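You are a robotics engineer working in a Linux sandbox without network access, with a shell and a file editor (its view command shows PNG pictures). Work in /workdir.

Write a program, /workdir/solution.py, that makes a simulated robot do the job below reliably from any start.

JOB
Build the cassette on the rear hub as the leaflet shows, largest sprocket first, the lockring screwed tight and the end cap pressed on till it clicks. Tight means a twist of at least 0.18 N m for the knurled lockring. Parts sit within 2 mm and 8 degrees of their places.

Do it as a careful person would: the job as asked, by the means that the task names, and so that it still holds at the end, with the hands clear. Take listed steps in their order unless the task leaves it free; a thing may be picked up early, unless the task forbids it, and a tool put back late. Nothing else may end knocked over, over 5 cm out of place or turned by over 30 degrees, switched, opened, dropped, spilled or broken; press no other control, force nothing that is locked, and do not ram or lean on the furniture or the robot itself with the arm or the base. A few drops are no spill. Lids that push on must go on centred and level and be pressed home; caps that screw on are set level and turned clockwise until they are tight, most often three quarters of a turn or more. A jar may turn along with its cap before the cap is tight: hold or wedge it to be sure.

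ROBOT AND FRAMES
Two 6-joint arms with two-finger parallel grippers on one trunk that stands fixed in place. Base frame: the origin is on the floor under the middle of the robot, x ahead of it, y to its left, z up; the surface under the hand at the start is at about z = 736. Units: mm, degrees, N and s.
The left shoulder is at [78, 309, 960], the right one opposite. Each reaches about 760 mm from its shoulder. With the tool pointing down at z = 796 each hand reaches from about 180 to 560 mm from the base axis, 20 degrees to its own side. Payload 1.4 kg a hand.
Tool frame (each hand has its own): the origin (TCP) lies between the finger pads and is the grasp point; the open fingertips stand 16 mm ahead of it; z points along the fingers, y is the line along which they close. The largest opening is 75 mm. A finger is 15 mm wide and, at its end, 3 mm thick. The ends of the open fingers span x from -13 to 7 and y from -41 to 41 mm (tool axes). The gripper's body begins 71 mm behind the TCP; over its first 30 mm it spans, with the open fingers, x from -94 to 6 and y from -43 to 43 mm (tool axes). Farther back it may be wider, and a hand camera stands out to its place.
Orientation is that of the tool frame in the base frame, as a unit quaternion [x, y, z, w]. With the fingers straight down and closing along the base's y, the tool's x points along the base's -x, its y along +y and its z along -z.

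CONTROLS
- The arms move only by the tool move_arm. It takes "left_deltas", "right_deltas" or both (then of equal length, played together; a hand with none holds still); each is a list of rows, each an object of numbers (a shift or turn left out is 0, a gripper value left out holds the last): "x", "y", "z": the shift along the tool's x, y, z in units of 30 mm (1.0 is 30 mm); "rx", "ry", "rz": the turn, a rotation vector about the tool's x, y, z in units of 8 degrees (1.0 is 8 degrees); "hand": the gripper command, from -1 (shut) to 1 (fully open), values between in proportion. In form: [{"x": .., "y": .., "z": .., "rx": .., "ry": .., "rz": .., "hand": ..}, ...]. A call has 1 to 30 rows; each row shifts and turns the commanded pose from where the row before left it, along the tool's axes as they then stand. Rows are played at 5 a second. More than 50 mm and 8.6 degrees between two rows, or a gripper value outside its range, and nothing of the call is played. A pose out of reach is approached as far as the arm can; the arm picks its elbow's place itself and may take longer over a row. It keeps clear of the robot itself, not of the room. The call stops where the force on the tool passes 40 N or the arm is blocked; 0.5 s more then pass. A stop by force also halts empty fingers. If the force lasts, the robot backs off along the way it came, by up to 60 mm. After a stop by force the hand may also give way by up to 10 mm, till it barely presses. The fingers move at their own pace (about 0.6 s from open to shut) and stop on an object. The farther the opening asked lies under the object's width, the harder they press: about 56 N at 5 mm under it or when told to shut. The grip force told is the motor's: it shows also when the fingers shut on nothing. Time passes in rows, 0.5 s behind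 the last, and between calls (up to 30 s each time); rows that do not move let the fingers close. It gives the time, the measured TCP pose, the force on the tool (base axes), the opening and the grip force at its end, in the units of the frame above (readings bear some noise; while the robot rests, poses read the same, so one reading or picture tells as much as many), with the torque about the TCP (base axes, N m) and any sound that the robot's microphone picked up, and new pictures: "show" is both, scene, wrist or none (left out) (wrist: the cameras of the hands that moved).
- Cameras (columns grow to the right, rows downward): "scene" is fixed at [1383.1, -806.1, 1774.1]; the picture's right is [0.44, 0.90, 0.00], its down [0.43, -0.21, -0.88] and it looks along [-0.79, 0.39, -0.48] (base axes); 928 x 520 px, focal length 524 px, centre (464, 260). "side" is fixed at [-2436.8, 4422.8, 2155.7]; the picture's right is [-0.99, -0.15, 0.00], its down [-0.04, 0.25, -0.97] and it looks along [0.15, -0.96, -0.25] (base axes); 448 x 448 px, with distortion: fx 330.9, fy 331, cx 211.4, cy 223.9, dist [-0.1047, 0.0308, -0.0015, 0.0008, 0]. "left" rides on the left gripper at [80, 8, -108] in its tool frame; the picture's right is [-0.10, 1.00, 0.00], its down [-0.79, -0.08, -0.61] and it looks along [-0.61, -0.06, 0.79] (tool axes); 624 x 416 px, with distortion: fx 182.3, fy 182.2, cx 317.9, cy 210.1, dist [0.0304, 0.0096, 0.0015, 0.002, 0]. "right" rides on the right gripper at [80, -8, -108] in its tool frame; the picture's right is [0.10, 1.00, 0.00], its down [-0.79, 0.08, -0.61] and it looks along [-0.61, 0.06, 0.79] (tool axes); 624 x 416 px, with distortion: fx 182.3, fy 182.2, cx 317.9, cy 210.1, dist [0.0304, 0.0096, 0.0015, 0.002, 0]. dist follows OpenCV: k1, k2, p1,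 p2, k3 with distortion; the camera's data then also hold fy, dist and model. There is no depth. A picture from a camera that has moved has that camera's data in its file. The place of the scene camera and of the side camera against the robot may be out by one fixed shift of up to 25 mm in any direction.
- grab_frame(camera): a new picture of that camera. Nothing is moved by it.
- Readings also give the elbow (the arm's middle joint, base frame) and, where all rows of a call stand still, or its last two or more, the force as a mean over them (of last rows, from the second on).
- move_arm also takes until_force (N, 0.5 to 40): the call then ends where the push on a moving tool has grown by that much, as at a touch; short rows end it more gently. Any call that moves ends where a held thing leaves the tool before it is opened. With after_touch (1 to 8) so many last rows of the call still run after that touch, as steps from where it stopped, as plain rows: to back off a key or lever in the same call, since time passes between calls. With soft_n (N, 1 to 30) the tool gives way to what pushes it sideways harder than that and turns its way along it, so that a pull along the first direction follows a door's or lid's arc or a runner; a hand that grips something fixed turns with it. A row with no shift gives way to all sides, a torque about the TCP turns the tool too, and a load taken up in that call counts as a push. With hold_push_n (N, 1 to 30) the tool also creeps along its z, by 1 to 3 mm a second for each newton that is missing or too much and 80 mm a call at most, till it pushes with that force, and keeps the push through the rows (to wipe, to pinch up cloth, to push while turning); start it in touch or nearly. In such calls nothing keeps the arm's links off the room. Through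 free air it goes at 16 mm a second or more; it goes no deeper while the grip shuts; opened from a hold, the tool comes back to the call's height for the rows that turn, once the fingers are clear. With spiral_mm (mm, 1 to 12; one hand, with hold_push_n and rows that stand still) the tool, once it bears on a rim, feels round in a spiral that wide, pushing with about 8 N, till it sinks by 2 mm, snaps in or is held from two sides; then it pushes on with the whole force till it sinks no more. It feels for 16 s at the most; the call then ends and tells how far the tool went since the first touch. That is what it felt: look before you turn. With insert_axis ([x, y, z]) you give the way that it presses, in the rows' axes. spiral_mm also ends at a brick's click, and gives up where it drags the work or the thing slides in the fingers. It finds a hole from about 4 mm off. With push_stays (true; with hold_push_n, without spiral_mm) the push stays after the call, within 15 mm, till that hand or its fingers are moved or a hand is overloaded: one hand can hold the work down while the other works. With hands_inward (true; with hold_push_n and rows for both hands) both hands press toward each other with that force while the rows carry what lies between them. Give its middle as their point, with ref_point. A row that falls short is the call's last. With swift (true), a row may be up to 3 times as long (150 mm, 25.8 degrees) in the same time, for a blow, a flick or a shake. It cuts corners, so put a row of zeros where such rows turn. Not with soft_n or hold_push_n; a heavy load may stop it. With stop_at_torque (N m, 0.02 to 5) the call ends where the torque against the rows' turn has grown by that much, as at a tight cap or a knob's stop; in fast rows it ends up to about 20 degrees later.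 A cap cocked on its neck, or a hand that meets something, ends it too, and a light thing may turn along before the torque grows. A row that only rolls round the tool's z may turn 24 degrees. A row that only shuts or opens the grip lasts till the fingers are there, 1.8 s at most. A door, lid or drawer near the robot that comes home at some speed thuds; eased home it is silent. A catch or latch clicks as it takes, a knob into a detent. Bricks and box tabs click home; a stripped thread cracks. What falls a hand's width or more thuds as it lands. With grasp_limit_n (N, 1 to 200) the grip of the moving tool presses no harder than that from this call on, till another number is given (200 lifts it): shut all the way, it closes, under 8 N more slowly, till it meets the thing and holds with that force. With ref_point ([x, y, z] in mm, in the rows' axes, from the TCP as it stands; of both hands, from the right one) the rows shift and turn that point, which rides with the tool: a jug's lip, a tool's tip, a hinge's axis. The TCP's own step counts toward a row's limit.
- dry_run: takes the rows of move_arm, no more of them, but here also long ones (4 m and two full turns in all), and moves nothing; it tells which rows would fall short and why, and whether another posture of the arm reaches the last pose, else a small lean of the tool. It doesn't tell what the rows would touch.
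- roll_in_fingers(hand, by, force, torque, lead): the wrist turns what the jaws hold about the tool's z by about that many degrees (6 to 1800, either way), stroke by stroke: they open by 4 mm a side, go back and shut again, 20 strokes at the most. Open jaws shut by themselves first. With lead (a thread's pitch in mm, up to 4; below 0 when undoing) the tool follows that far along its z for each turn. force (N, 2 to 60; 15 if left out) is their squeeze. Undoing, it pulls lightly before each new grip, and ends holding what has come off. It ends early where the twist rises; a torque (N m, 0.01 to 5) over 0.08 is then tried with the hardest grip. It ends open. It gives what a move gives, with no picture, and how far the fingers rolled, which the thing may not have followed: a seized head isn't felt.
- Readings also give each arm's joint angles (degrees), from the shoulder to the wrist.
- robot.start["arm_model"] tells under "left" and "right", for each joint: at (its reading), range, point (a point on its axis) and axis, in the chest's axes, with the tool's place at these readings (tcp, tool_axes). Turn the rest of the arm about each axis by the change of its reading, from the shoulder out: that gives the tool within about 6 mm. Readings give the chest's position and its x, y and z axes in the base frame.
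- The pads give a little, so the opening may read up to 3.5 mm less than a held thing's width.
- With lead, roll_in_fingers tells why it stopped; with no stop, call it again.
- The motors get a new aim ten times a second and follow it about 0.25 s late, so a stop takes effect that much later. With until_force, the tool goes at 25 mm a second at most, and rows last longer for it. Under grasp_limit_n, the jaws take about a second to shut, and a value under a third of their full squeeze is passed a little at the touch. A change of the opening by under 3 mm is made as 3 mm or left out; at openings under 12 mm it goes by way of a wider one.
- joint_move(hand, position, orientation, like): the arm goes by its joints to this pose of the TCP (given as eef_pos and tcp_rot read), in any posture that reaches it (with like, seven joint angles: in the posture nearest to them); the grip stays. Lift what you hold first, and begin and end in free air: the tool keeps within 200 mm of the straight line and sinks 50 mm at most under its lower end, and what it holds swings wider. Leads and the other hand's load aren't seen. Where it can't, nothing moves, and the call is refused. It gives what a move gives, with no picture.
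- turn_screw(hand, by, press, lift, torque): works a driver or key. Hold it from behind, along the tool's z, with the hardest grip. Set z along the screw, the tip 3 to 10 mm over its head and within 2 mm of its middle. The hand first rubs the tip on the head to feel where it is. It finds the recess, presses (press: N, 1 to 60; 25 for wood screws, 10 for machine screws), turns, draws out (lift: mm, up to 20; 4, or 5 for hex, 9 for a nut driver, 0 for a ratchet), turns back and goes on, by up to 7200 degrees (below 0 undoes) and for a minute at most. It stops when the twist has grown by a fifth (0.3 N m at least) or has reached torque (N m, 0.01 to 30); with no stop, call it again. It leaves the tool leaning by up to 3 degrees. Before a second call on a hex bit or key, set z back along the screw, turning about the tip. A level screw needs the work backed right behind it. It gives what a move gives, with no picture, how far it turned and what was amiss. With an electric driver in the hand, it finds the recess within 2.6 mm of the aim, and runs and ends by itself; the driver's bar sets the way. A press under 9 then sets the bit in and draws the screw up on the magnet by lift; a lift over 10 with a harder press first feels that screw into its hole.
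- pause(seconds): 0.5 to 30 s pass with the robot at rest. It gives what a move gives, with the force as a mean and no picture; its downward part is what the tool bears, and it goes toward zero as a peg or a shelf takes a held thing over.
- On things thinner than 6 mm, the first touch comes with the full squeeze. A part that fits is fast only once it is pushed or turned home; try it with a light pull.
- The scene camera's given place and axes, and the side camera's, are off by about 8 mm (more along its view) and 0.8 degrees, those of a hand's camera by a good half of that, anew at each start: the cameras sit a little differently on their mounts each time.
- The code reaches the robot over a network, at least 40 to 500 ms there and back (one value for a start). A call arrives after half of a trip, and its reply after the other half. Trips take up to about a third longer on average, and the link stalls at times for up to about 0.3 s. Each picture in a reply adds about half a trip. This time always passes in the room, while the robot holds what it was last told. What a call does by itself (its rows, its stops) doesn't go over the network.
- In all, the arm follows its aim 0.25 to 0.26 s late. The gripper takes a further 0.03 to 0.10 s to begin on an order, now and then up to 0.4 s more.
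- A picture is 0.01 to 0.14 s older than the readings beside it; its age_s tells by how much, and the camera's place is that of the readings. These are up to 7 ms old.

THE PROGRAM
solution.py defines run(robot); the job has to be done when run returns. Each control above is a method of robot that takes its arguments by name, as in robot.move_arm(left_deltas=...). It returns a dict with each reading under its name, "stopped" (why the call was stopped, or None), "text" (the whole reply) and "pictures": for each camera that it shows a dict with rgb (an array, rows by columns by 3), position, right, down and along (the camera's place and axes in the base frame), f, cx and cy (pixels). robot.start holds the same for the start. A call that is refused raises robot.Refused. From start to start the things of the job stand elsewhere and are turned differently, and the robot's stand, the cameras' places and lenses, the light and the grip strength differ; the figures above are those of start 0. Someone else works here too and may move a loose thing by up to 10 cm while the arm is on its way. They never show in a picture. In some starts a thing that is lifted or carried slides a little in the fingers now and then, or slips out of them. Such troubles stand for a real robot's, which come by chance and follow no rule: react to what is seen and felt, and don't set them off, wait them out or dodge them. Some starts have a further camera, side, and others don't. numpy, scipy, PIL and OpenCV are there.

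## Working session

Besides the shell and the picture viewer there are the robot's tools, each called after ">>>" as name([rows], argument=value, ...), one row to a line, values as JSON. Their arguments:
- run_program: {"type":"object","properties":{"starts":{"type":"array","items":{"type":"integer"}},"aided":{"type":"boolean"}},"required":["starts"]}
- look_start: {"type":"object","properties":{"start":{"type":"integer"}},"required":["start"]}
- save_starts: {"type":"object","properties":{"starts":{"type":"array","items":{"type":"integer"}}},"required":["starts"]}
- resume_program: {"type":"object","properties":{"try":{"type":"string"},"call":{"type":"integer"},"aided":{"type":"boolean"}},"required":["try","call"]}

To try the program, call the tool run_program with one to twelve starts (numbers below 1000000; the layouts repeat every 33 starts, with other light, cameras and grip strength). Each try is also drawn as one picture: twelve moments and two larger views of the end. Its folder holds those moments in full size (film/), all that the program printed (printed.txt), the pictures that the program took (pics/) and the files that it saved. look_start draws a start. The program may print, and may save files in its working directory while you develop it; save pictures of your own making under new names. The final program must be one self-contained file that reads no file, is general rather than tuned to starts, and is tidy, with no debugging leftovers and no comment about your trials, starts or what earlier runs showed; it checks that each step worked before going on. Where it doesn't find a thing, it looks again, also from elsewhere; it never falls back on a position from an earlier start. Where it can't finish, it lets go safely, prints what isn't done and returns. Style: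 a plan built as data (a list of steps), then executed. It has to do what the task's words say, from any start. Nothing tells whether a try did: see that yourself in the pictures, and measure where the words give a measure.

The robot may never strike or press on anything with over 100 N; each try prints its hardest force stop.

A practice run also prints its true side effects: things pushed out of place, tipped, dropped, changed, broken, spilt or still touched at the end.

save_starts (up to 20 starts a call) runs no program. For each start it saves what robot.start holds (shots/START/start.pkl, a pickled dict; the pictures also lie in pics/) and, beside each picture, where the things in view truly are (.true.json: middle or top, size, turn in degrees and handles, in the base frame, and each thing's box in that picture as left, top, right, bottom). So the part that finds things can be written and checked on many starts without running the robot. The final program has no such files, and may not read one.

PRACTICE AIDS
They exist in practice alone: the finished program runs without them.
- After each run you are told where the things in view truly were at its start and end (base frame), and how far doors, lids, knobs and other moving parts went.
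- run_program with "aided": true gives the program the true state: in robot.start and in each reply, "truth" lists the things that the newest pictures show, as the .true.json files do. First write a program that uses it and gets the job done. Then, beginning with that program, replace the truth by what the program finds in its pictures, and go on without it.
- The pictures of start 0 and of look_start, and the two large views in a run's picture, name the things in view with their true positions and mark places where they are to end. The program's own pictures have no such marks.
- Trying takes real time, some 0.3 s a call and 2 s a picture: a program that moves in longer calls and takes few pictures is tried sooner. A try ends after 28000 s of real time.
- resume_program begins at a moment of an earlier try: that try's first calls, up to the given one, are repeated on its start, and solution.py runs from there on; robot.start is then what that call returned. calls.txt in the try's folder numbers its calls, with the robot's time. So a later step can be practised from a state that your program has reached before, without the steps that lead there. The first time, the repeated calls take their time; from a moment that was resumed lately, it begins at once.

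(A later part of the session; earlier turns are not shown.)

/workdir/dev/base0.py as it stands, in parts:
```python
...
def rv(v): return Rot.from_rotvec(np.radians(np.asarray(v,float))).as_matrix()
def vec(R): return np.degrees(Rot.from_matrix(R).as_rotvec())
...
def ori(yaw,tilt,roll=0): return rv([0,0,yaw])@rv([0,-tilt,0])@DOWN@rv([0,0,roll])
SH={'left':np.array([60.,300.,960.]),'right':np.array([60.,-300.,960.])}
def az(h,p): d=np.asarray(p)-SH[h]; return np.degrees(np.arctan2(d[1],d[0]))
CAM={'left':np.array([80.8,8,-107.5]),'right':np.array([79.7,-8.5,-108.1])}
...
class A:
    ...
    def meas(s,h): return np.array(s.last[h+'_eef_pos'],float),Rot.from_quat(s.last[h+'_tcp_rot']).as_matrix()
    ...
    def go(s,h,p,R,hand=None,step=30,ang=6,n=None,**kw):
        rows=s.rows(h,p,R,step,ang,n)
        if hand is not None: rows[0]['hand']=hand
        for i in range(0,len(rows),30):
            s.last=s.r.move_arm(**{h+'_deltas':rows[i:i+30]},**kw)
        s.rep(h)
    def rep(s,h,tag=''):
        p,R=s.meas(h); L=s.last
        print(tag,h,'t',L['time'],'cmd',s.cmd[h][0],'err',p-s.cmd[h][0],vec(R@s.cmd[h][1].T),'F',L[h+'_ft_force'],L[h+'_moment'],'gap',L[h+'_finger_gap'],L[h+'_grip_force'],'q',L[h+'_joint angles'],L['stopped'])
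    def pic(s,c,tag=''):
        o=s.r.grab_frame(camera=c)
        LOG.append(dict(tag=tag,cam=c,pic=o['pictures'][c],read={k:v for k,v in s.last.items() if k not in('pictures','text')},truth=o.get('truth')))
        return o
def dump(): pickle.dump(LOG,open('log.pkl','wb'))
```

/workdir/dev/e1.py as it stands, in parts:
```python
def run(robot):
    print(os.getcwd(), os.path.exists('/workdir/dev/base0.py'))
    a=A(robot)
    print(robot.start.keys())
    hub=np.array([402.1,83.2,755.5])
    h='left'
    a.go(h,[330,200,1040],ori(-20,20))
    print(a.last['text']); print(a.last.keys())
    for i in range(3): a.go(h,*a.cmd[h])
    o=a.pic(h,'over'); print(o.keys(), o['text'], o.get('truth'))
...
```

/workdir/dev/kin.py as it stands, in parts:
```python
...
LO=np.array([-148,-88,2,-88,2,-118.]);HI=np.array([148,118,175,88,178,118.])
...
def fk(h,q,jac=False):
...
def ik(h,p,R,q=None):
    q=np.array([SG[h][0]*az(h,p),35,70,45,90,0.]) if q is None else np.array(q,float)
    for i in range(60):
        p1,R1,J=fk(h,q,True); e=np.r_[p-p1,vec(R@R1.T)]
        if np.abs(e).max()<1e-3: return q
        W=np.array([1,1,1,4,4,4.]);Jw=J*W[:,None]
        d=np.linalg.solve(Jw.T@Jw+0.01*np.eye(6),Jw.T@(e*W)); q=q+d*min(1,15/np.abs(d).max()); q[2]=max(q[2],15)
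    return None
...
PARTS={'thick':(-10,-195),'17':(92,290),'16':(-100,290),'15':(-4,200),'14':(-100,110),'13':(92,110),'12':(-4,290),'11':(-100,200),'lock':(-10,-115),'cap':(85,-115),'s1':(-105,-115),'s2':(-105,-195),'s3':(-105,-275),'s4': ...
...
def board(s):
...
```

```bash
cd /workdir && python3 - <<'E'
s=open('dev/base0.py').read()
s=s.replace("""**kw)
        s.rep(h)""","""**kw)
            if s.last['stopped']: break
        s.rep(h)
        if s.last['stopped']: s.cmd[h]=s.meas(h)""")
open('dev/base0.py','w').write(s)
E
cat > solution.py <<'E'
import sys; sys.path.insert(0,'/workdir/dev')
from kin import *
import re
def run(robot):
    s=int(re.search(r'start(\d+)',os.getcwd()).group(1))
    o,Rb,yb=board(s); a=A(robot)
    top=o+[0,0,162.5]
    home={'left':([260,380,1000],ori(0,10)),'right':([260,-380,1000],ori(0,10))}
    def view(h,tgt,yaw,tilt,back,up,tag,lift=60):
        R=ori(yaw,tilt); c=tgt+rv([0,0,yaw])@[-back,0,up]; p=c-R@CAM[h]
        for pp in (p,p+[0,0,lift]):
            q=ik(h,pp,R)
            if q is None or (q<LO).any() or (q>HI-3).any() or q[2]<25: print('no reach',tag,yaw,tilt); return
        a.go(h,p+[0,0,lift],R); a.go(h,p,R,step=15); a.pic(h,tag); a.go(h,p+[0,0,lift],R)
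    for h in SH: a.go(h,*home[h])
    for h in SH:
        y=az(h,o)
        a.go(h,top+[0,0,80],ori(y,40)); a.pic(h,'over')
        for dy in (-40,-20,0,20):
            yy=y+dy*(1 if h=='left' else -1)
            view(h,top,yy,52,75,-5,'side',70)
            view(h,top,yy,45,45,35,'obl',40)
            view(h,top,yy,30,110,80,'far',20)
        view(h,top,y,20,15,40,'top',100)
        a.go(h,top+[0,0,80],ori(y,40))
        a.go(h,*home[h])
        for n in (('16','11','12','15','17') if h=='left' else ('s3','s2','thick','s4')):
            p=o+Rb@np.r_[PARTS[n],12]
            view(h,p,yb,45,65,50,n,120)
            view(h,p,yb,25,40,105,n,70)
        if h=='left':
            for n,yy in (('14',35),('13',20)):
                p=o+Rb@np.r_[PARTS[n],12]
                a.go(h,o+Rb@[-20,220,250],ori(0,30))
                view(h,p+Rb@[0,50,0],yb+yy,35,70,100,n,120)
        else:
            for n,yy in (('lock',-10),('cap',-5)):
                p=o+Rb@np.r_[PARTS[n],12]
                view(h,p+Rb@[0,-20,0],yb+yy,45,65,55,n,120)
        a.go(h,*home[h])
        # fingers against the board
        sg=1 if h=='left' else -1
        a.go(h,o+Rb@[-20,sg*480,100],ori(sg*30,10))
        for g in (1,0.5,0,-0.5,-0.8,-1):
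            a.go(h,*a.cmd[h],hand=g,n=3); a.pic(h,'fing')
        a.go(h,*home[h],hand=1)
    # each gripper seen from the side
    for h,g in (('left','right'),('right','left')):
        sg=1 if h=='left' else -1
        p=np.array([330,sg*40,1040.])
        a.go(h,p,ori(0,0),hand=-1)
        R=ori(sg*80,35); c=p+[-20,-sg*230,130]
        a.go(g,c-R@CAM[g],R); a.pic(g,'grip')
        a.go(h,p,ori(0,0),hand=1,n=3);a.pic(g,'grip')
        a.go(h,p+[0,0,30],ori(-sg*70,40),hand=1);a.pic(g,'grip')
        a.go(g,*home[g]); a.go(h,*home[h])
    dump()
E
```

```text
(no output)
```

>>> run_program(starts=[31,27])

```text
start 31: the program ran to its end; ended at 307 s after 204 calls; force stops 0; side effects: none; picture: runs/005_start31/film.png
truly, at the start (base frame, mm): thick spacer middle [453.0, -141.0, 774.0], turned -94.0 degrees; seventeen tooth sprocket middle [587.0, 336.0, 773.0], turned -63.0 degrees; thin spacer middle [363.0, -55.0, 773.0], turned -94.0 degrees; sixteen tooth sprocket middle [396.0, 349.0, 773.0], turned -86.0 degrees; thin spacer middle [358.0, -135.0, 773.0], turned -94.0 degrees; fifteen tooth sprocket middle [486.0, 253.0, 773.0], turned -109.0 degrees; thin spacer middle [353.0, -214.0, 773.0], turned -94.0 degrees; fourteen tooth sprocket middle [384.0, 169.0, 773.0], turned -132.0 degrees; thin spacer middle [447.0, -221.0, 773.0], turned -94.0 degrees; thirteen tooth sprocket middle [575.0, 156.0, 773.0], turned -155.0 degrees; thin spacer middle [542.0, -227.0, 773.0], turned -94.0 degrees; twelve tooth sprocket middle [492.0, 342.0, 773.0], turned -178.0 degrees; thin spacer middle [548.0, -147.0, 773.0], turned -94.0 degrees; eleven tooth sprocket middle [390.0, 259.0, 773.0], turned 159.0 degrees; knurled lockring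 middle [458.0, -61.0, 774.0], turned -4.0 degrees; axle end cap middle [553.0, -68.0, 774.0], turned -4.0 degrees
truly, at the end (base frame, mm): thick spacer middle [453.0, -141.0, 774.0], turned -94.0 degrees; seventeen tooth sprocket middle [587.0, 336.0, 773.0], turned -63.0 degrees; thin spacer middle [363.0, -55.0, 773.0], turned -94.0 degrees; sixteen tooth sprocket middle [396.0, 349.0, 773.0], turned -86.0 degrees; thin spacer middle [358.0, -135.0, 773.0], turned -94.0 degrees; fifteen tooth sprocket middle [486.0, 253.0, 773.0], turned -109.0 degrees; thin spacer middle [353.0, -214.0, 773.0], turned -94.0 degrees; fourteen tooth sprocket middle [384.0, 169.0, 773.0], turned -132.0 degrees; thin spacer middle [447.0, -221.0, 773.0], turned -94.0 degrees; thirteen tooth sprocket middle [575.0, 156.0, 773.0], turned -155.0 degrees; thin spacer middle [542.0, -227.0, 773.0], turned -94.0 degrees; twelve tooth sprocket middle [492.0, 342.0, 773.0], turned -178.0 degrees; thin spacer middle [548.0, -147.0, 773.0], turned -94.0 degrees; eleven tooth sprocket middle [390.0, 259.0, 773.0], turned 159.0 degrees; knurled lockring middle [458.0, -61.0, 774.0], turned -4.0 degrees; axle end cap middle [553.0, -68.0, 774.0], turned -4.0 degrees
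0.03, -0.04] gap 0.0 45.8 q [-19.0, 29.0, 0.0, 94.9, 46.2, 91.7, 10.6] None
 right t 265.9 cmd [ 260. -380. 1000.] err [ 0.6 -1.   1.1] [ 0.14  0.24 -0.33] F [0.7, -0.5, -1.7] [0.0, -0.01, 0.0] gap 75.0 0.1 q [-20.7, -11.3, 0.0, 109.0, 73.2, 86.5, -20.1] None
 left t 268.8 cmd [ 330.   40. 1040.] err [-13.5  75.4 -10.8] [-0.11 -2.52 -0.23] F [-3.9, 2.4, -2.2] [0.0, -0.05, -0.02] gap 0.0 45.5 q [32.2, 17.2, 0.0, 73.0, 87.6, 91.2, 31.9] None
 right t 272.5 cmd [ 323.73  -63.17 1127.16] err [0.47 1.07 1.64] [-0.05 -0.22 -0.37] F [-2.3, -0.9, -3.1] [0.0, -0.04, -0.02] gap 75.0 0.0 q [35.4, 9.8, 0.0, 61.3, 82.2, 66.6, -38.7] None
 left t 274.7 cmd [ 330.   40. 1040.] err [-13.9  75.5 -10.8] [-0.11 -2.52  0.  ] F [-0.6, 0.9, -1.1] [-0.01, 0.0, -0.01] gap 75.0 0.0 q [32.2, 17.2, 0.0, 73.0, 87.6, 91.3, 32.2] None
 left t 279.0 cmd [ 330.   40. 1070.] err [-15.5  74.1 -11.5] [ 0.19 -2.08  0.44] F [2.0, -0.4, 2.5] [0.07, 0.06, 0.09] gap 75.0 0.1 q [27.8, -11.8, 0.0, 102.6, 55.7, 65.6, -35.0] None
 right t 283.0 cmd [ 260. -380. 1000.] err [-1.4  0.6  0.8] [0.08 0.02 0.35] F [0.5, -0.7, 0.4] [-0.04, 0.03, -0.01] gap 75.0 0.0 q [-20.5, -12.1, 0.0, 109.7, 73.1, 86.4, -20.5] None
 left t 286.4 cmd [ 260.  380. 1000.] err [-14.3  71.6 -14.2] [-0.45 -2.52 -0.15] F [-2.1, -1.6, -1.5] [-0.04, -0.01, -0.01] gap 75.0 0.1 q [-38.4, -8.3, 0.0, 110.0, 68.8, 81.9, -38.0] None
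 right t 289.2 cmd [ 330.  -40. 1040.] err [-16.8 -82.1  -7.5] [ 0.23 -2.98  0.23] F [-2.0, -1.0, 0.1] [-0.02, 0.01, 0.03] gap 0.0 43.5 q [31.6, 15.4, 0.0, 74.5, 87.4, 91.4, 31.4] None
 left t 292.9 cmd [ 324.32   62.71 1128.29] err [-17.52  75.39 -11.19] [ 0.08 -2.61  0.36] F [-2.7, 1.0, -1.9] [-0.01, -0.01, 0.0] gap 75.0 0.0 q [24.4, -4.2, 0.0, 78.8, 81.4, 63.0, -50.2] None
 right t 295.1 cmd [ 330.  -40. 1040.] err [-16.9 -82.1  -7.7] [ 0.34 -2.86  0.23] F [1.9, 0.0, 0.8] [-0.02, -0.02, 0.01] gap 75.0 0.0 q [31.5, 15.5, 0.0, 74.4, 87.5, 91.2, 31.3] None
 right t 299.2 cmd [ 330.  -40. 1070.] err [-19.2 -82.2 -10.6] [-0.34 -2.5  -0.43] F [2.1, 2.8, 2.5] [-0.04, 0.08, -0.09] gap 75.0 0.1 q [26.7, -13.4, 0.0, 103.5, 56.6, 65.3, -36.3] None
 left t 303.2 cmd [ 260.  380. 1000.] err [-12.   73.8 -13.7] [-0.07 -2.63 -0.47] F [-0.1, 0.4, 1.7] [-0.07, 0.01, -0.08] gap 75.0 0.1 q [-38.3, -7.9, 0.0, 109.5, 68.6, 82.1, -38.1] None
 right t 306.6 cmd [ 260. -380. 1000.] err [-16.  -79.3 -14.1] [ 0.45 -2.86  0.15] F [-2.6, 2.4, -1.6] [0.01, -0.02, 0.02] gap 75.0 0.2 q [-40.2, -7.7, 0.0, 109.4, 68.8, 81.4, -39.6] None

start 27: the program ran to its end; ended at 346 s after 244 calls; force stops 0; side effects: none; picture: runs/005_start27/film.png
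truly, at the start (base frame, mm): thick spacer middle [394.0, -148.0, 771.0], turned -87.0 degrees; seventeen tooth sprocket middle [472.0, 341.0, 770.0], turned -56.0 degrees; thin spacer middle [295.0, -73.0, 771.0], turned -87.0 degrees; sixteen tooth sprocket middle [280.0, 332.0, 770.0], turned -79.0 degrees; thin spacer middle [299.0, -153.0, 771.0], turned -87.0 degrees; fifteen tooth sprocket middle [381.0, 247.0, 770.0], turned -102.0 degrees; thin spacer middle [303.0, -233.0, 771.0], turned -87.0 degrees; fourteen tooth sprocket middle [289.0, 152.0, 770.0], turned -125.0 degrees; thin spacer middle [398.0, -228.0, 771.0], turned -87.0 degrees; thirteen tooth sprocket middle [481.0, 162.0, 770.0], turned -148.0 degrees; thin spacer middle [493.0, -223.0, 771.0], turned -87.0 degrees; twelve tooth sprocket middle [376.0, 336.0, 770.0], turned -171.0 degrees; thin spacer middle [489.0, -143.0, 771.0], turned -87.0 degrees; eleven tooth sprocket middle [285.0, 242.0, 770.0], turned 166.0 degrees; knurled lockring middle [390.0, -68.0, 772.0], turned 3.0 degrees; axle end cap middle [485.0, -64.0, 772.0], turned 3.0 degrees
truly, at the end (base frame, mm): thick spacer middle [394.0, -148.0, 771.0], turned -87.0 degrees; seventeen tooth sprocket middle [472.0, 341.0, 770.0], turned -56.0 degrees; thin spacer middle [295.0, -73.0, 771.0], turned -87.0 degrees; sixteen tooth sprocket middle [280.0, 332.0, 770.0], turned -79.0 degrees; thin spacer middle [299.0, -153.0, 771.0], turned -87.0 degrees; fifteen tooth sprocket middle [381.0, 247.0, 770.0], turned -102.0 degrees; thin spacer middle [303.0, -233.0, 771.0], turned -87.0 degrees; fourteen tooth sprocket middle [289.0, 152.0, 770.0], turned -125.0 degrees; thin spacer middle [398.0, -228.0, 771.0], turned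 -87.0 degrees; thirteen tooth sprocket middle [481.0, 162.0, 770.0], turned -148.0 degrees; thin spacer middle [493.0, -223.0, 771.0], turned -87.0 degrees; twelve tooth sprocket middle [376.0, 336.0, 770.0], turned -171.0 degrees; thin spacer middle [489.0, -143.0, 771.0], turned -87.0 degrees; eleven tooth sprocket middle [285.0, 242.0, 770.0], turned 166.0 degrees; knurled lockring middle [390.0, -68.0, 772.0], turned 3.0 degrees; axle end cap middle [485.0, -64.0, 772.0], turned 3.0 degrees
 -0.01, 0.01] gap 0.0 45.2 q [-22.1, 25.2, 0.0, 100.9, 44.1, 91.1, 7.8] None
 right t 305.5 cmd [ 260. -380. 1000.] err [ 1.5 -1.3  0.6] [ 0.04  0.02 -0.46] F [1.9, -2.7, -0.3] [-0.04, -0.04, 0.0] gap 75.0 0.1 q [-20.7, -11.4, 0.0, 109.2, 72.8, 86.6, -19.9] None
 left t 308.3 cmd [ 330.   40. 1040.] err [-13.5  77.9 -10. ] [-0.34 -2.64  0.  ] F [-3.5, 1.9, -2.7] [0.01, -0.03, 0.0] gap 0.0 45.1 q [31.7, 16.8, 0.0, 73.4, 87.5, 91.1, 31.7] None
 right t 311.9 cmd [ 323.73  -63.17 1127.16] err [ 2.87 -0.53  1.44] [ 0.17 -0.55 -0.72] F [-3.9, -2.0, -4.2] [0.04, -0.01, -0.03] gap 75.0 0.0 q [34.9, 9.4, 0.0, 62.0, 81.5, 66.5, -38.7] None
 left t 314.1 cmd [ 330.   40. 1040.] err [-13.9  77.9  -9.9] [-0.23 -2.52 -0.11] F [0.1, -0.1, 0.0] [0.0, 0.02, 0.0] gap 75.0 0.0 q [31.8, 16.9, 0.0, 73.2, 87.7, 91.1, 31.7] None
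 left t 318.1 cmd [ 330.   40. 1070.] err [-15.3  78.1 -11.4] [ 0.33 -2.    0.6 ] F [2.5, -1.7, 2.9] [0.07, 0.02, 0.03] gap 75.0 0.0 q [27.0, -12.0, 0.0, 102.7, 56.3, 65.3, -35.7] None
 right t 322.4 cmd [ 260. -380. 1000.] err [0.9 0.  0.7] [0.33 0.02 0.14] F [2.0, -1.6, 0.5] [0.02, -0.03, 0.09] gap 75.0 0.0 q [-20.6, -11.5, 0.0, 109.3, 72.9, 86.2, -20.4] None
 left t 325.7 cmd [ 260.  380. 1000.] err [-14.2  75.5 -13.7] [-0.56 -2.52 -0.16] F [0.3, -1.4, 0.4] [-0.05, -0.01, -0.01] gap 75.0 0.0 q [-39.2, -7.7, 0.0, 109.3, 69.0, 81.6, -38.6] None
 right t 328.5 cmd [ 330.  -40. 1040.] err [-14.3 -76.7  -8.9] [ 0.46 -2.86 -0.11] F [-2.8, -1.2, -2.3] [0.03, -0.03, -0.01] gap 0.0 45.5 q [32.0, 16.5, 0.0, 73.4, 87.4, 91.2, 32.1] None
 left t 332.1 cmd [ 324.32   62.71 1128.29] err [-16.32  78.09  -9.99] [ 0.32 -2.33  0.36] F [-1.8, -0.6, -3.0] [-0.01, -0.03, 0.01] gap 75.0 0.0 q [23.8, -3.7, 0.0, 78.1, 82.3, 62.8, -50.8] None
 right t 334.3 cmd [ 330.  -40. 1040.] err [-14.8 -76.6  -9. ] [ 0.23 -2.64  0.  ] F [1.5, -0.4, 0.8] [-0.02, 0.0, 0.03] gap 75.0 0.0 q [32.1, 16.9, 0.0, 73.0, 87.8, 91.2, 32.0] None
 right t 338.3 cmd [ 330.  -40. 1070.] err [-17.  -77.4 -11. ] [ 0.03 -2.32 -0.6 ] F [-1.1, 0.0, -0.1] [-0.04, 0.02, -0.08] gap 75.0 0.0 q [27.3, -12.6, 0.0, 103.2, 55.7, 65.3, -35.3] None
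 left t 342.3 cmd [ 260.  380. 1000.] err [-12.9  75.3 -14.4] [-0.45 -2.52 -0.15] F [-1.7, -1.4, -1.6] [0.0, 0.01, 0.01] gap 75.0 0.0 q [-38.9, -7.7, 0.0, 109.5, 68.7, 81.8, -38.4] None
 right t 345.7 cmd [ 260. -380. 1000.] err [-15.9 -75.1 -15.5] [ 0.67 -2.52  0.29] F [-2.9, 1.9, -1.6] [0.05, -0.02, 0.03] gap 75.0 0.1 q [-39.4, -8.0, 0.0, 109.9, 68.8, 81.6, -38.9] None
```

```bash
cd /workdir && cat > dev/lm.py <<'E'
import sys,pickle,cv2,numpy as np
# lm.py log out cols scale gamma crop idx...
L=pickle.load(open(sys.argv[1]+'/log.pkl','rb'))
if len(sys.argv)==2:
    print(' '.join(f"{i}:{e['cam'][0]}-{e['tag']}" for i,e in enumerate(L))); sys.exit()
out,cols,sc,g=sys.argv[2],int(sys.argv[3]),float(sys.argv[4]),float(sys.argv[5]); ims=[];crop=(0,0,624,416)
for a in sys.argv[6:]:
    if ',' in a: crop=[int(x) for x in a.split(',')]; continue
    e=L[int(a)]; im=e['pic']['rgb'][::-1,::-1,::-1][crop[1]:crop[3],crop[0]:crop[2]]
    im=cv2.resize(im,None,fx=sc,fy=sc,interpolation=cv2.INTER_CUBIC); im=(255*(im/255.)**g).astype(np.uint8)
    cv2.putText(im,a+' '+e['tag'],(3,14),0,.5,(0,255,255)); ims.append(im)
while len(ims)%cols: ims.append(ims[0]*0)
cv2.imwrite(out,np.vstack([np.hstack(ims[i:i+cols]) for i in range(0,len(ims),cols)]))
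E
python3 dev/lm.py runs/005_start31; python3 dev/lm.py runs/005_start27
```

```text
0:l-over 1:l-side 2:l-obl 3:l-far 4:l-side 5:l-obl 6:l-far 7:l-side 8:l-obl 9:l-far 10:l-side 11:l-obl 12:l-far 13:l-16 14:l-16 15:l-11 16:l-11 17:l-12 18:l-12 19:l-15 20:l-15 21:l-17 22:l-14 23:l-fing 24:l-fing 25:l-fing 26:l-fing 27:l-fing 28:l-fing 29:r-over 30:r-side 31:r-side 32:r-side 33:r-side 34:r-s3 35:r-s3 36:r-s2 37:r-s2 38:r-thick 39:r-thick 40:r-s4 41:r-s4 42:r-lock 43:r-cap 44:r-fing 45:r-fing 46:r-fing 47:r-fing 48:r-fing 49:r-fing 50:r-grip 51:r-grip 52:r-grip 53:l-grip 54:l-grip 55:l-grip
0:l-over 1:l-side 2:l-obl 3:l-far 4:l-side 5:l-obl 6:l-far 7:l-side 8:l-obl 9:l-far 10:l-side 11:l-obl 12:l-far 13:l-16 14:l-16 15:l-11 16:l-11 17:l-12 18:l-12 19:l-15 20:l-15 21:l-17 22:l-17 23:l-14 24:l-13 25:l-fing 26:l-fing 27:l-fing 28:l-fing 29:l-fing 30:l-fing 31:r-over 32:r-side 33:r-obl 34:r-far 35:r-side 36:r-obl 37:r-far 38:r-side 39:r-obl 40:r-far 41:r-side 42:r-obl 43:r-far 44:r-s3 45:r-s3 46:r-s2 47:r-s2 48:r-thick 49:r-thick 50:r-s4 51:r-s4 52:r-lock 53:r-cap 54:r-fing 55:r-fing 56:r-fing 57:r-fing 58:r-fing 59:r-fing 60:r-grip 61:r-grip 62:r-grip 63:l-grip 64:l-grip 65:l-grip
```

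```bash
cd /workdir && python3 dev/lm.py runs/005_start31 v/a.png 4 2.4 0.6 215,176,405,416 1 4 7 10 30 31 32 33;  python3 dev/lm.py runs/005_start31 v/b.png 3 1 0.8 38 42 43 50 52 54
```

```text
(no output)
```

View /workdir/v/a.png

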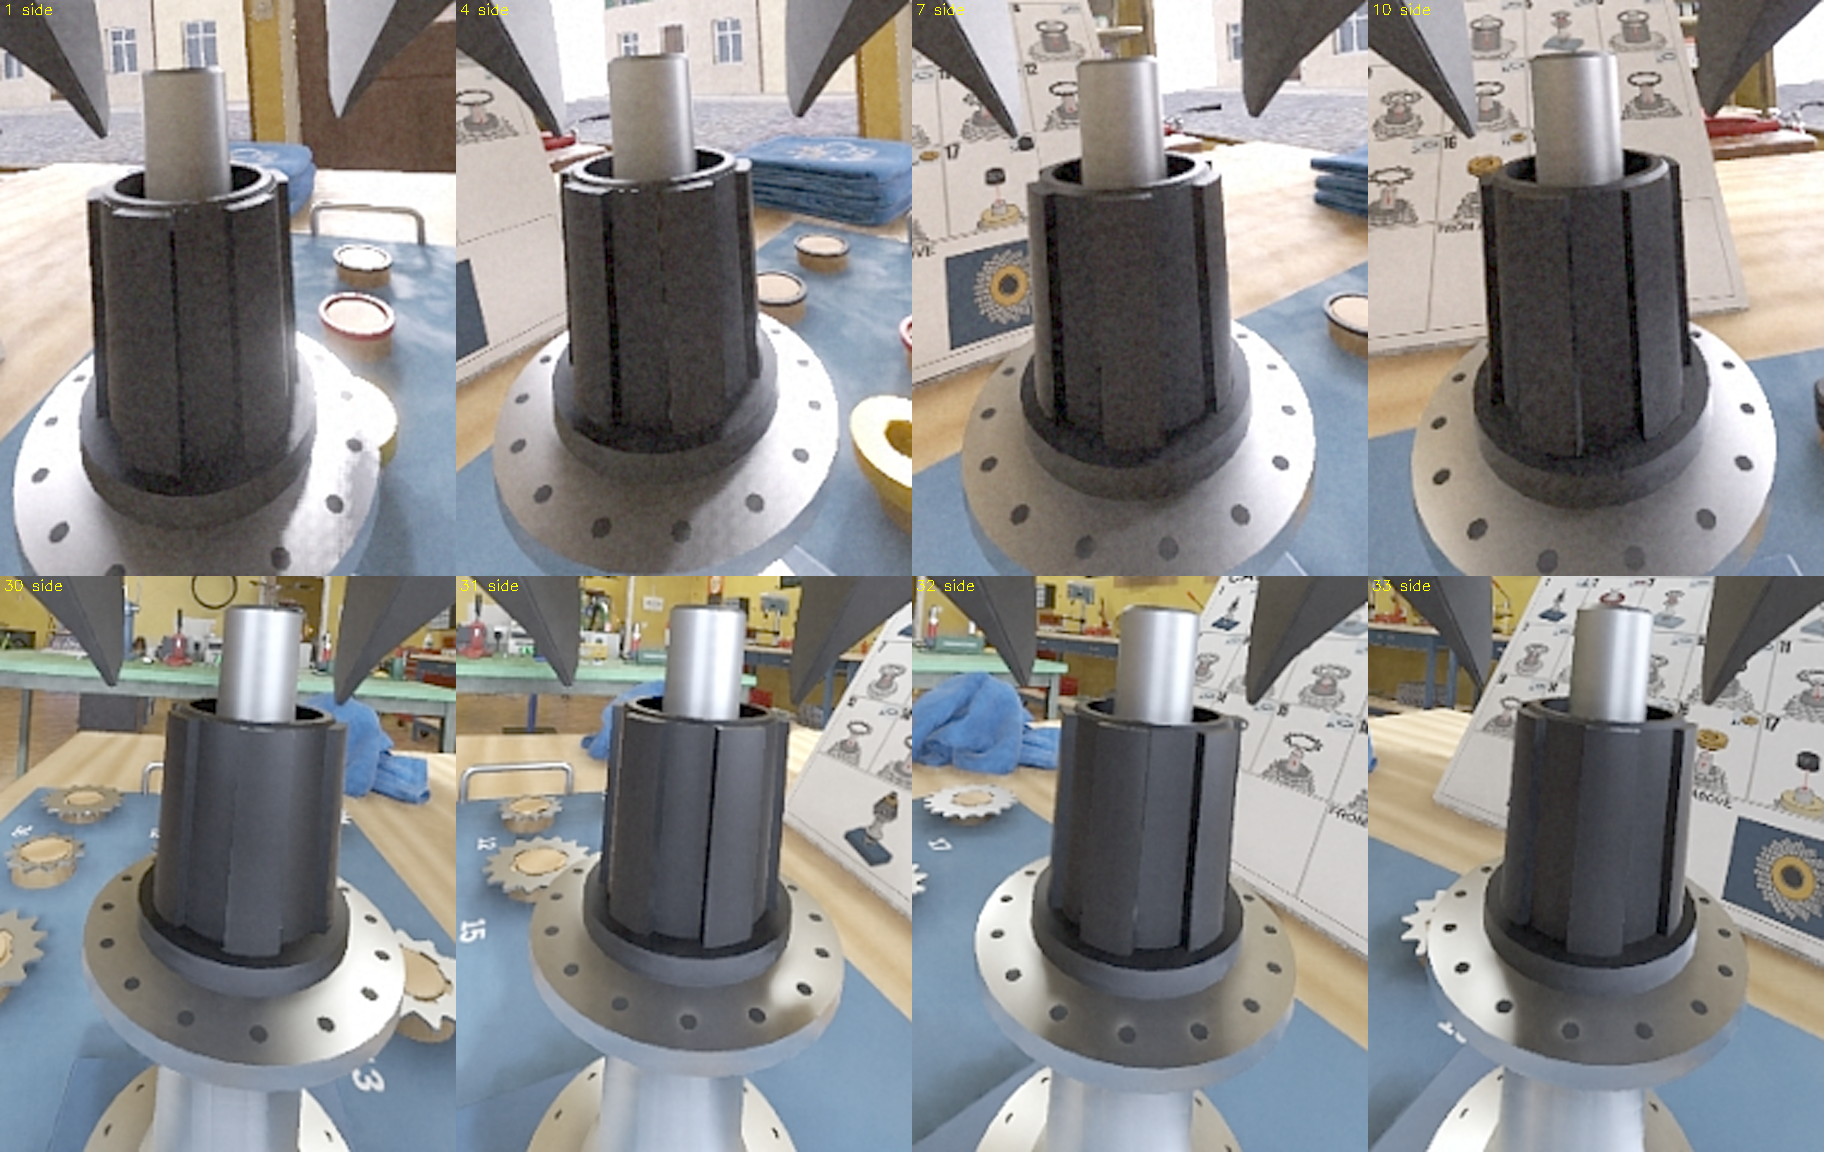

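View /workdir/v/b.png

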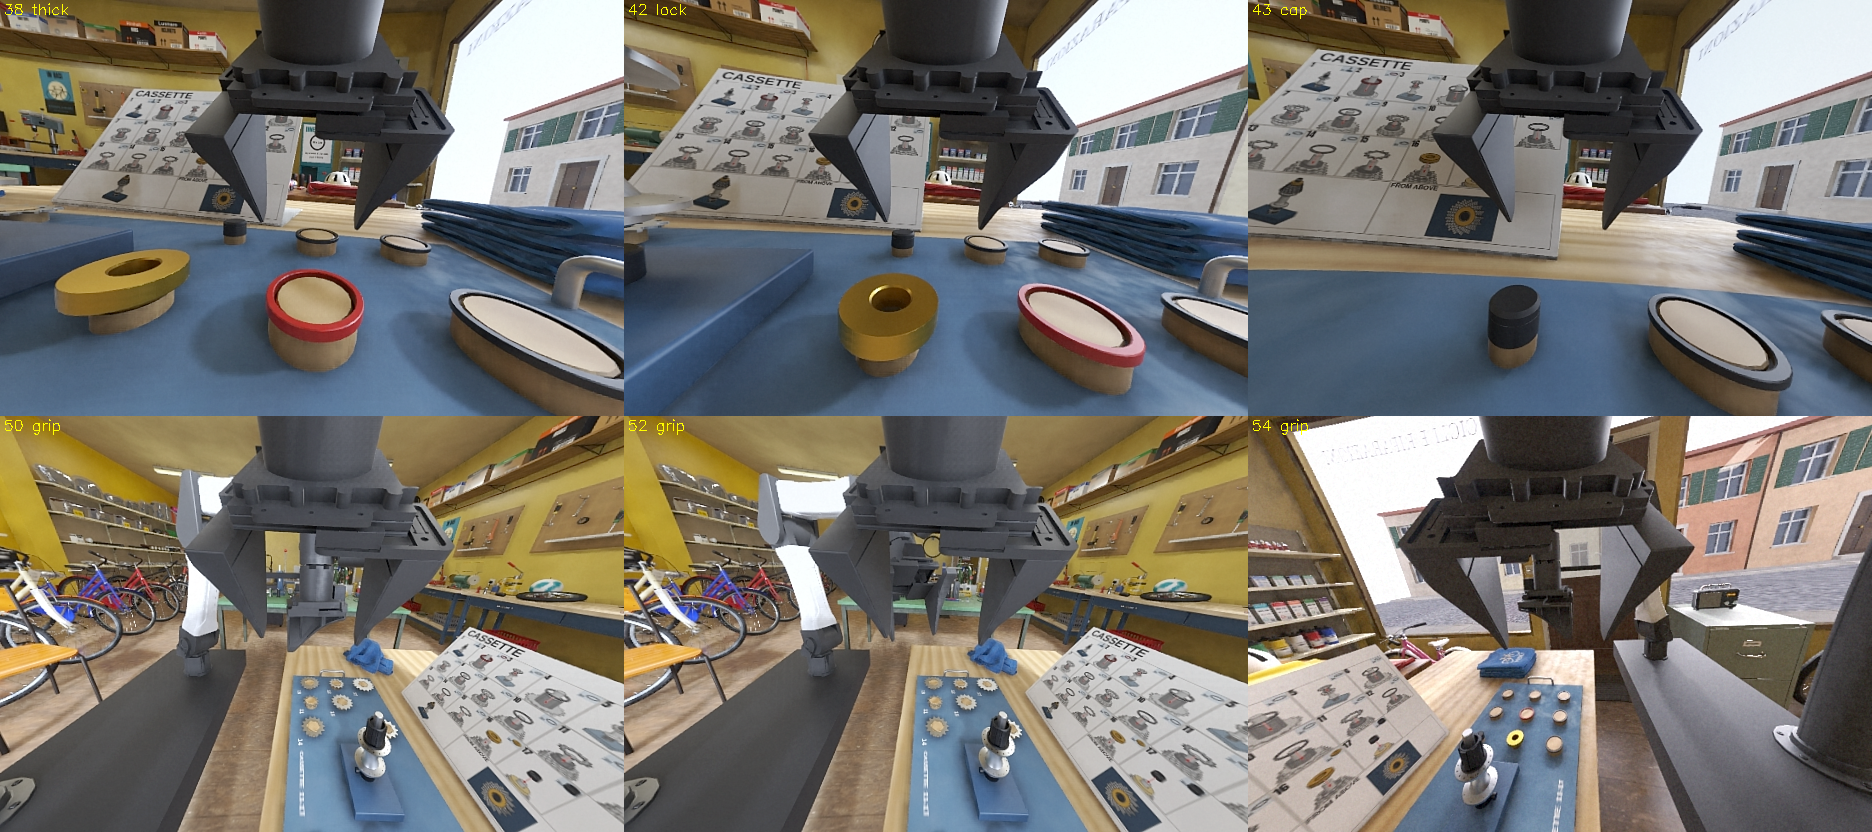

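```bash
cd /workdir && python3 - <<'E'
import pickle,cv2,numpy as np
L=pickle.load(open('runs/005_start31/log.pkl','rb'))
def c(i,x0,y0,x1,y1,sc,g=.55,grid=True):
    im=L[i]['pic']['rgb'][::-1,::-1,::-1][y0:y1,x0:x1]
    im=cv2.resize(im,None,fx=sc,fy=sc,interpolation=cv2.INTER_CUBIC); im=(255*(im/255.)**g).astype(np.uint8)
    if grid:
      for x in range((x0+19)//20*20,x1,20):
        cv2.putText(im,str(x),(int((x-x0+.5)*sc)-10,10),0,.35,(0,0,255))
        for y in range((y0+19)//20*20,y1,20):
            cv2.circle(im,(int((x-x0+.5)*sc),int((y-y0+.5)*sc)),1,(0,0,255),-1)
            cv2.putText(im,str(y),(0,int((y-y0+.5)*sc)+3),0,.35,(0,0,255))
    return im
print([L[i]['read']['right_finger_gap'] for i in range(44,50)])
cv2.imwrite('v/a.png',np.vstack([np.hstack([c(44,170,90,470,240,3),c(46,170,90,470,240,3)]),np.hstack([c(49,170,90,470,240,3),c(50,275,150,365,240,5,grid=False),c(52,255,140,345,230,5,grid=False)])]))
E
```

```text
[75.0, 56.0, 38.1, 19.0, 8.0, 0.0]
```

View /workdir/v/a.png

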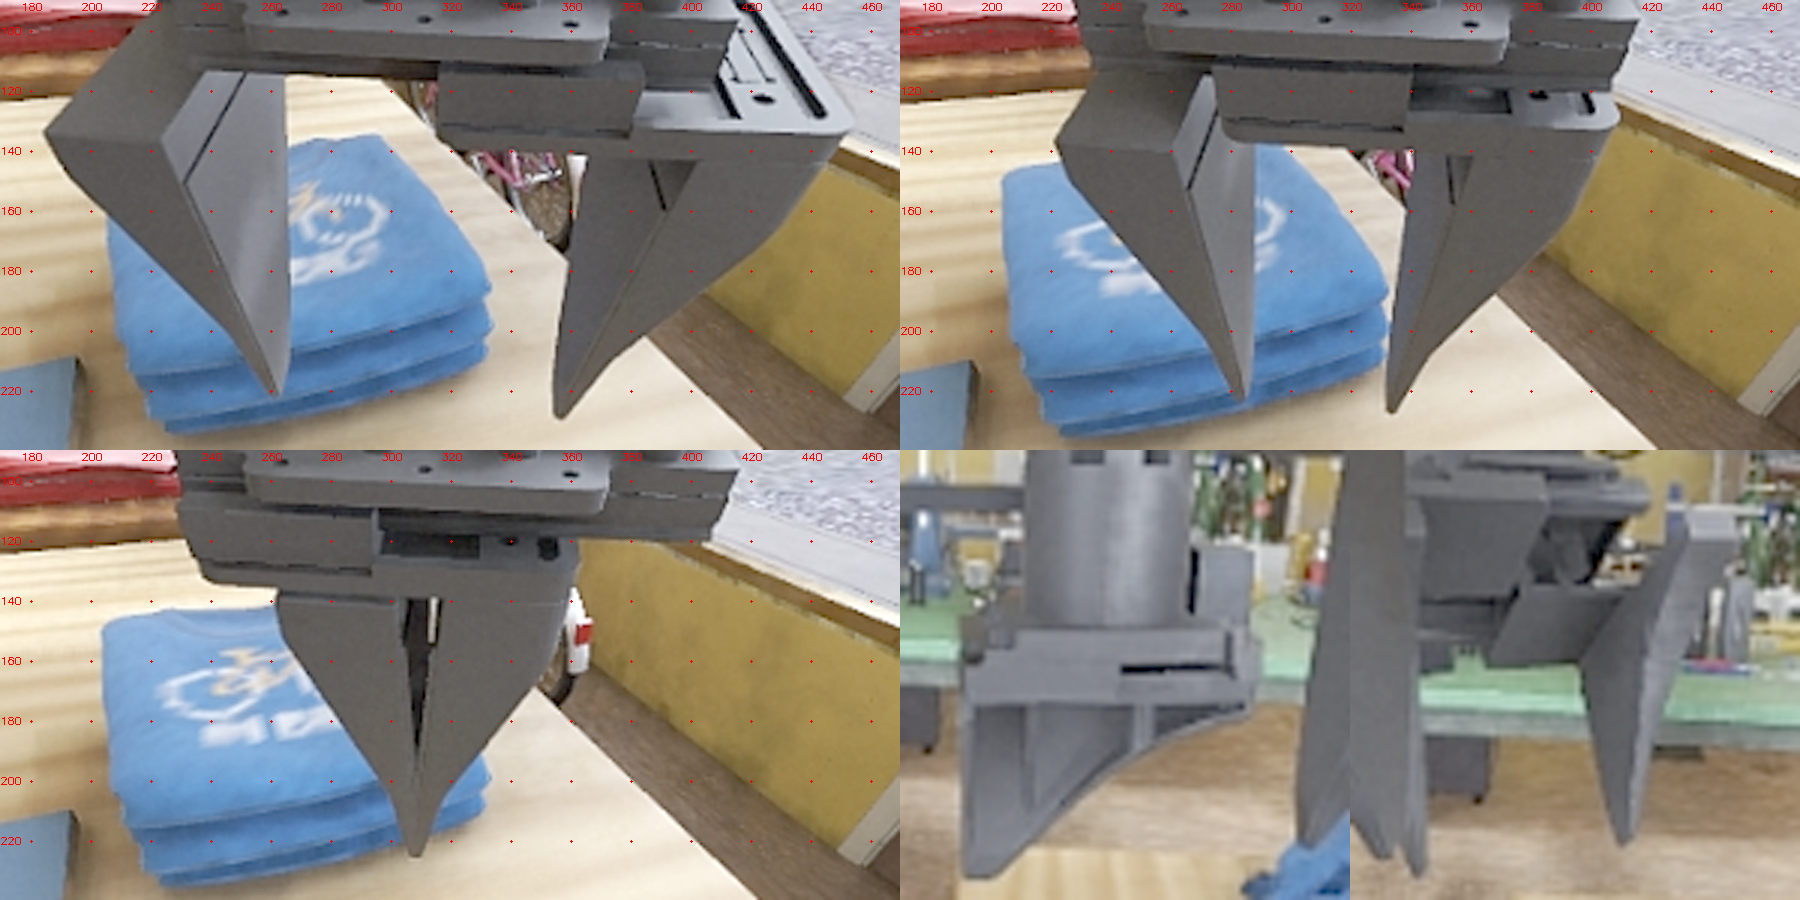

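```bash
cd /workdir && cat > dev/vis0.py <<'E'
from kin import *
from scipy.optimize import least_squares
from scipy import ndimage
class Cam:
    def __init__(s,pic):
        s.rgb=pic['rgb']; s.f=np.array([pic['f'],pic['fy']]); s.c=np.array([pic['cx'],pic['cy']])-0.5; s.k=pic['dist']
        s.R=Rot.from_matrix(np.array([pic['right'],pic['down'],pic['along']]).T).as_matrix(); s.p=np.array(pic['position'],float)
    def px(s,Q):
        z=np.maximum(Q[...,2],1e-3);x=np.clip(Q[...,0]/z,-4,4);y=np.clip(Q[...,1]/z,-4,4);r=x*x+y*y;k1,k2,p1,p2,k3=s.k
        g=1+r*(k1+r*(k2+r*k3))
        return np.stack([x*g+2*p1*x*y+p2*(r+2*x*x),y*g+p1*(r+2*y*y)+2*p2*x*y],-1)*s.f+s.c
    def proj(s,P): return s.px((P-s.p)@s.R)
def rect(c,im,x0,x1,y0,y1,z,res):
    X,Y=np.meshgrid(np.arange(x1,x0,-res),np.arange(y1,y0,-res),indexing='ij')
    P=np.stack([X,Y,X*0+z],-1);uv=c.proj(P).astype(np.float32)
    return cv2.remap(im,uv[...,0],uv[...,1],cv2.INTER_CUBIC),P,uv
def pnp(c,P,uv,w=1):
    R0,p0=c.R.copy(),c.p.copy()
    def f(x):
        c.R=rv(x[3:])@R0;c.p=p0+x[:3]
        return np.r_[(c.proj(P)-uv).ravel(),x[:3]/40*w,x[3:]/8*w]
    x=least_squares(f,np.zeros(6),loss='soft_l1').x; return np.abs(f(x)[:-6]).mean()
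def blobs(c,z):
    im=np.log(cv2.GaussianBlur(c.rgb.astype(np.float32),(0,0),.7)+12); warm=np.clip(im[...,0]-im[...,2],-.6,.3)
    I,P,uv=rect(c,warm,-260,260,-480,480,z,2.)
    D=ndimage.gaussian_filter(I,5)-ndimage.gaussian_filter(I,15)
    pk=(D==ndimage.maximum_filter(D,21))&(D>.08)
    return P[pk],uv[pk]
M=np.array([np.r_[v,14] for v in PARTS.values()],float)
def coarse(c):
    P,uv=blobs(c,14); best=None
    for i in range(len(P)):
        for j in range(16):
            t=P[i]-M[j]
            if np.linalg.norm(t)>45: continue
            d=np.linalg.norm(P[:,None]-t-M[None],axis=2); sc=np.exp(-(d.min(0)/20)**2).sum()
            if best is None or sc>best[0]: best=(sc,d)
    d=best[1]; m=d.min(0)<22; k=d.argmin(0)
    for it in range(3):
        e=pnp(c,M[m],uv[k[m]]); P,uv=blobs(c,14); d=np.linalg.norm(P[:,None]-M[None],axis=2); m=d.min(0)<12; k=d.argmin(0)
    return m.sum(),e
def toboard(c,s):
    o,R,y=board(s); c.R=R.T@c.R; c.p=R.T@(c.p-o); return c
E
cat > dev/t1.py <<'E'
from vis0 import *
out=[]
for s,h in ((6,'left'),(21,'right')):
    c=toboard(Cam(pickle.load(open(f'../shots/{s}/start.pkl','rb'))['pictures'][h]),s);p0,R0=c.p,c.R
    print(coarse(c),c.p-p0,vec(c.R@R0.T))
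    I,P,_=rect(c,c.rgb,-180,180,-400,400,0,.5); I=I.copy()
    for x in range(-150,151,50):
        for y in range(-350,351,50): cv2.circle(I,((400-y)*2,(180-x)*2),2,(255,0,0),-1)
    out.append(I)
cv2.imwrite('../v/a.png',np.vstack(out)[...,::-1])
E
cd dev && python3 t1.py
```

```text
(np.int64(14), np.float64(1.219562540732477)) [-7.3  -1.34 -3.15] [ 0.63 -2.33 -0.86]
(np.int64(15), np.float64(0.5536169371216781)) [-3.69  2.04  3.54] [ 1.49 -1.29 -2.46]
```

View /workdir/v/a.png

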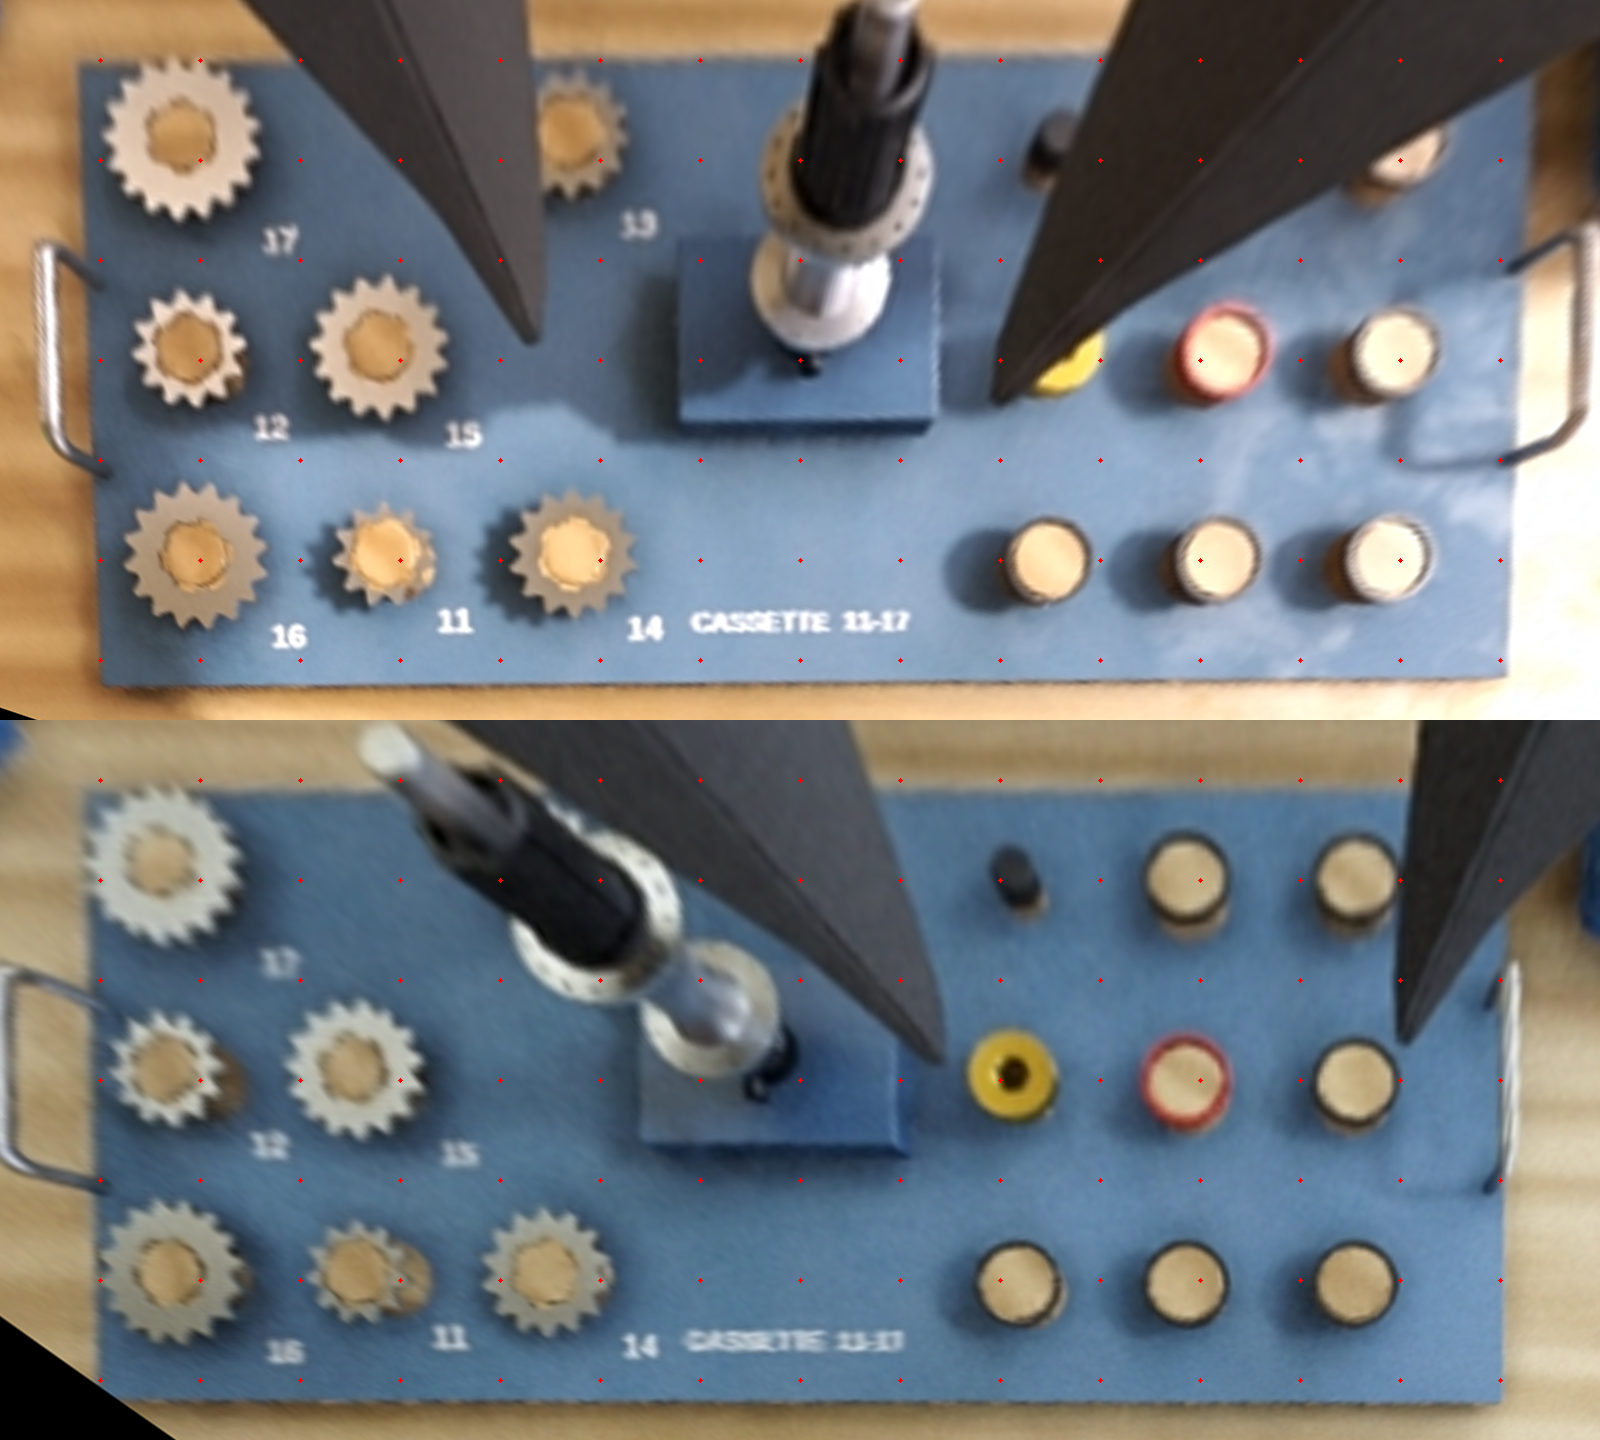

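```bash
cd /workdir && cat > solution.py <<'E'
import sys; sys.path.insert(0,'/workdir/dev')
from kin import *
def run(robot):
    a=A(robot); a.rep=lambda *x:None; rec=[]
    h='left'
    p=np.array([520,150,1000.]); R=ori(az(h,p),30)
    a.go(h,p,R); q0=ik(h,p,R)
    def gq(q,tag):
        a.go(h,*fk(h,q),n=1); rec.append((tag,q.copy(),{k:v for k,v in a.last.items() if k.startswith(h) or k=='time'}))
    for j,st,n in ((0,.1,22),(1,.1,16),(2,.1,16),(3,.15,12),(4,.15,12),(5,.2,10)):
        q=q0.copy()
        for sg in (1,-1):
            for i in range(n):
                q[j]+=sg*st; gq(q,j)
    for i in range(4):
        a.last=robot.pause(seconds=5); rec.append((9,q.copy(),{k:v for k,v in a.last.items() if k.startswith(h) or k=='time'}))
    pickle.dump(rec,open('rec.pkl','wb'))
E
```

```text
(no output)
```

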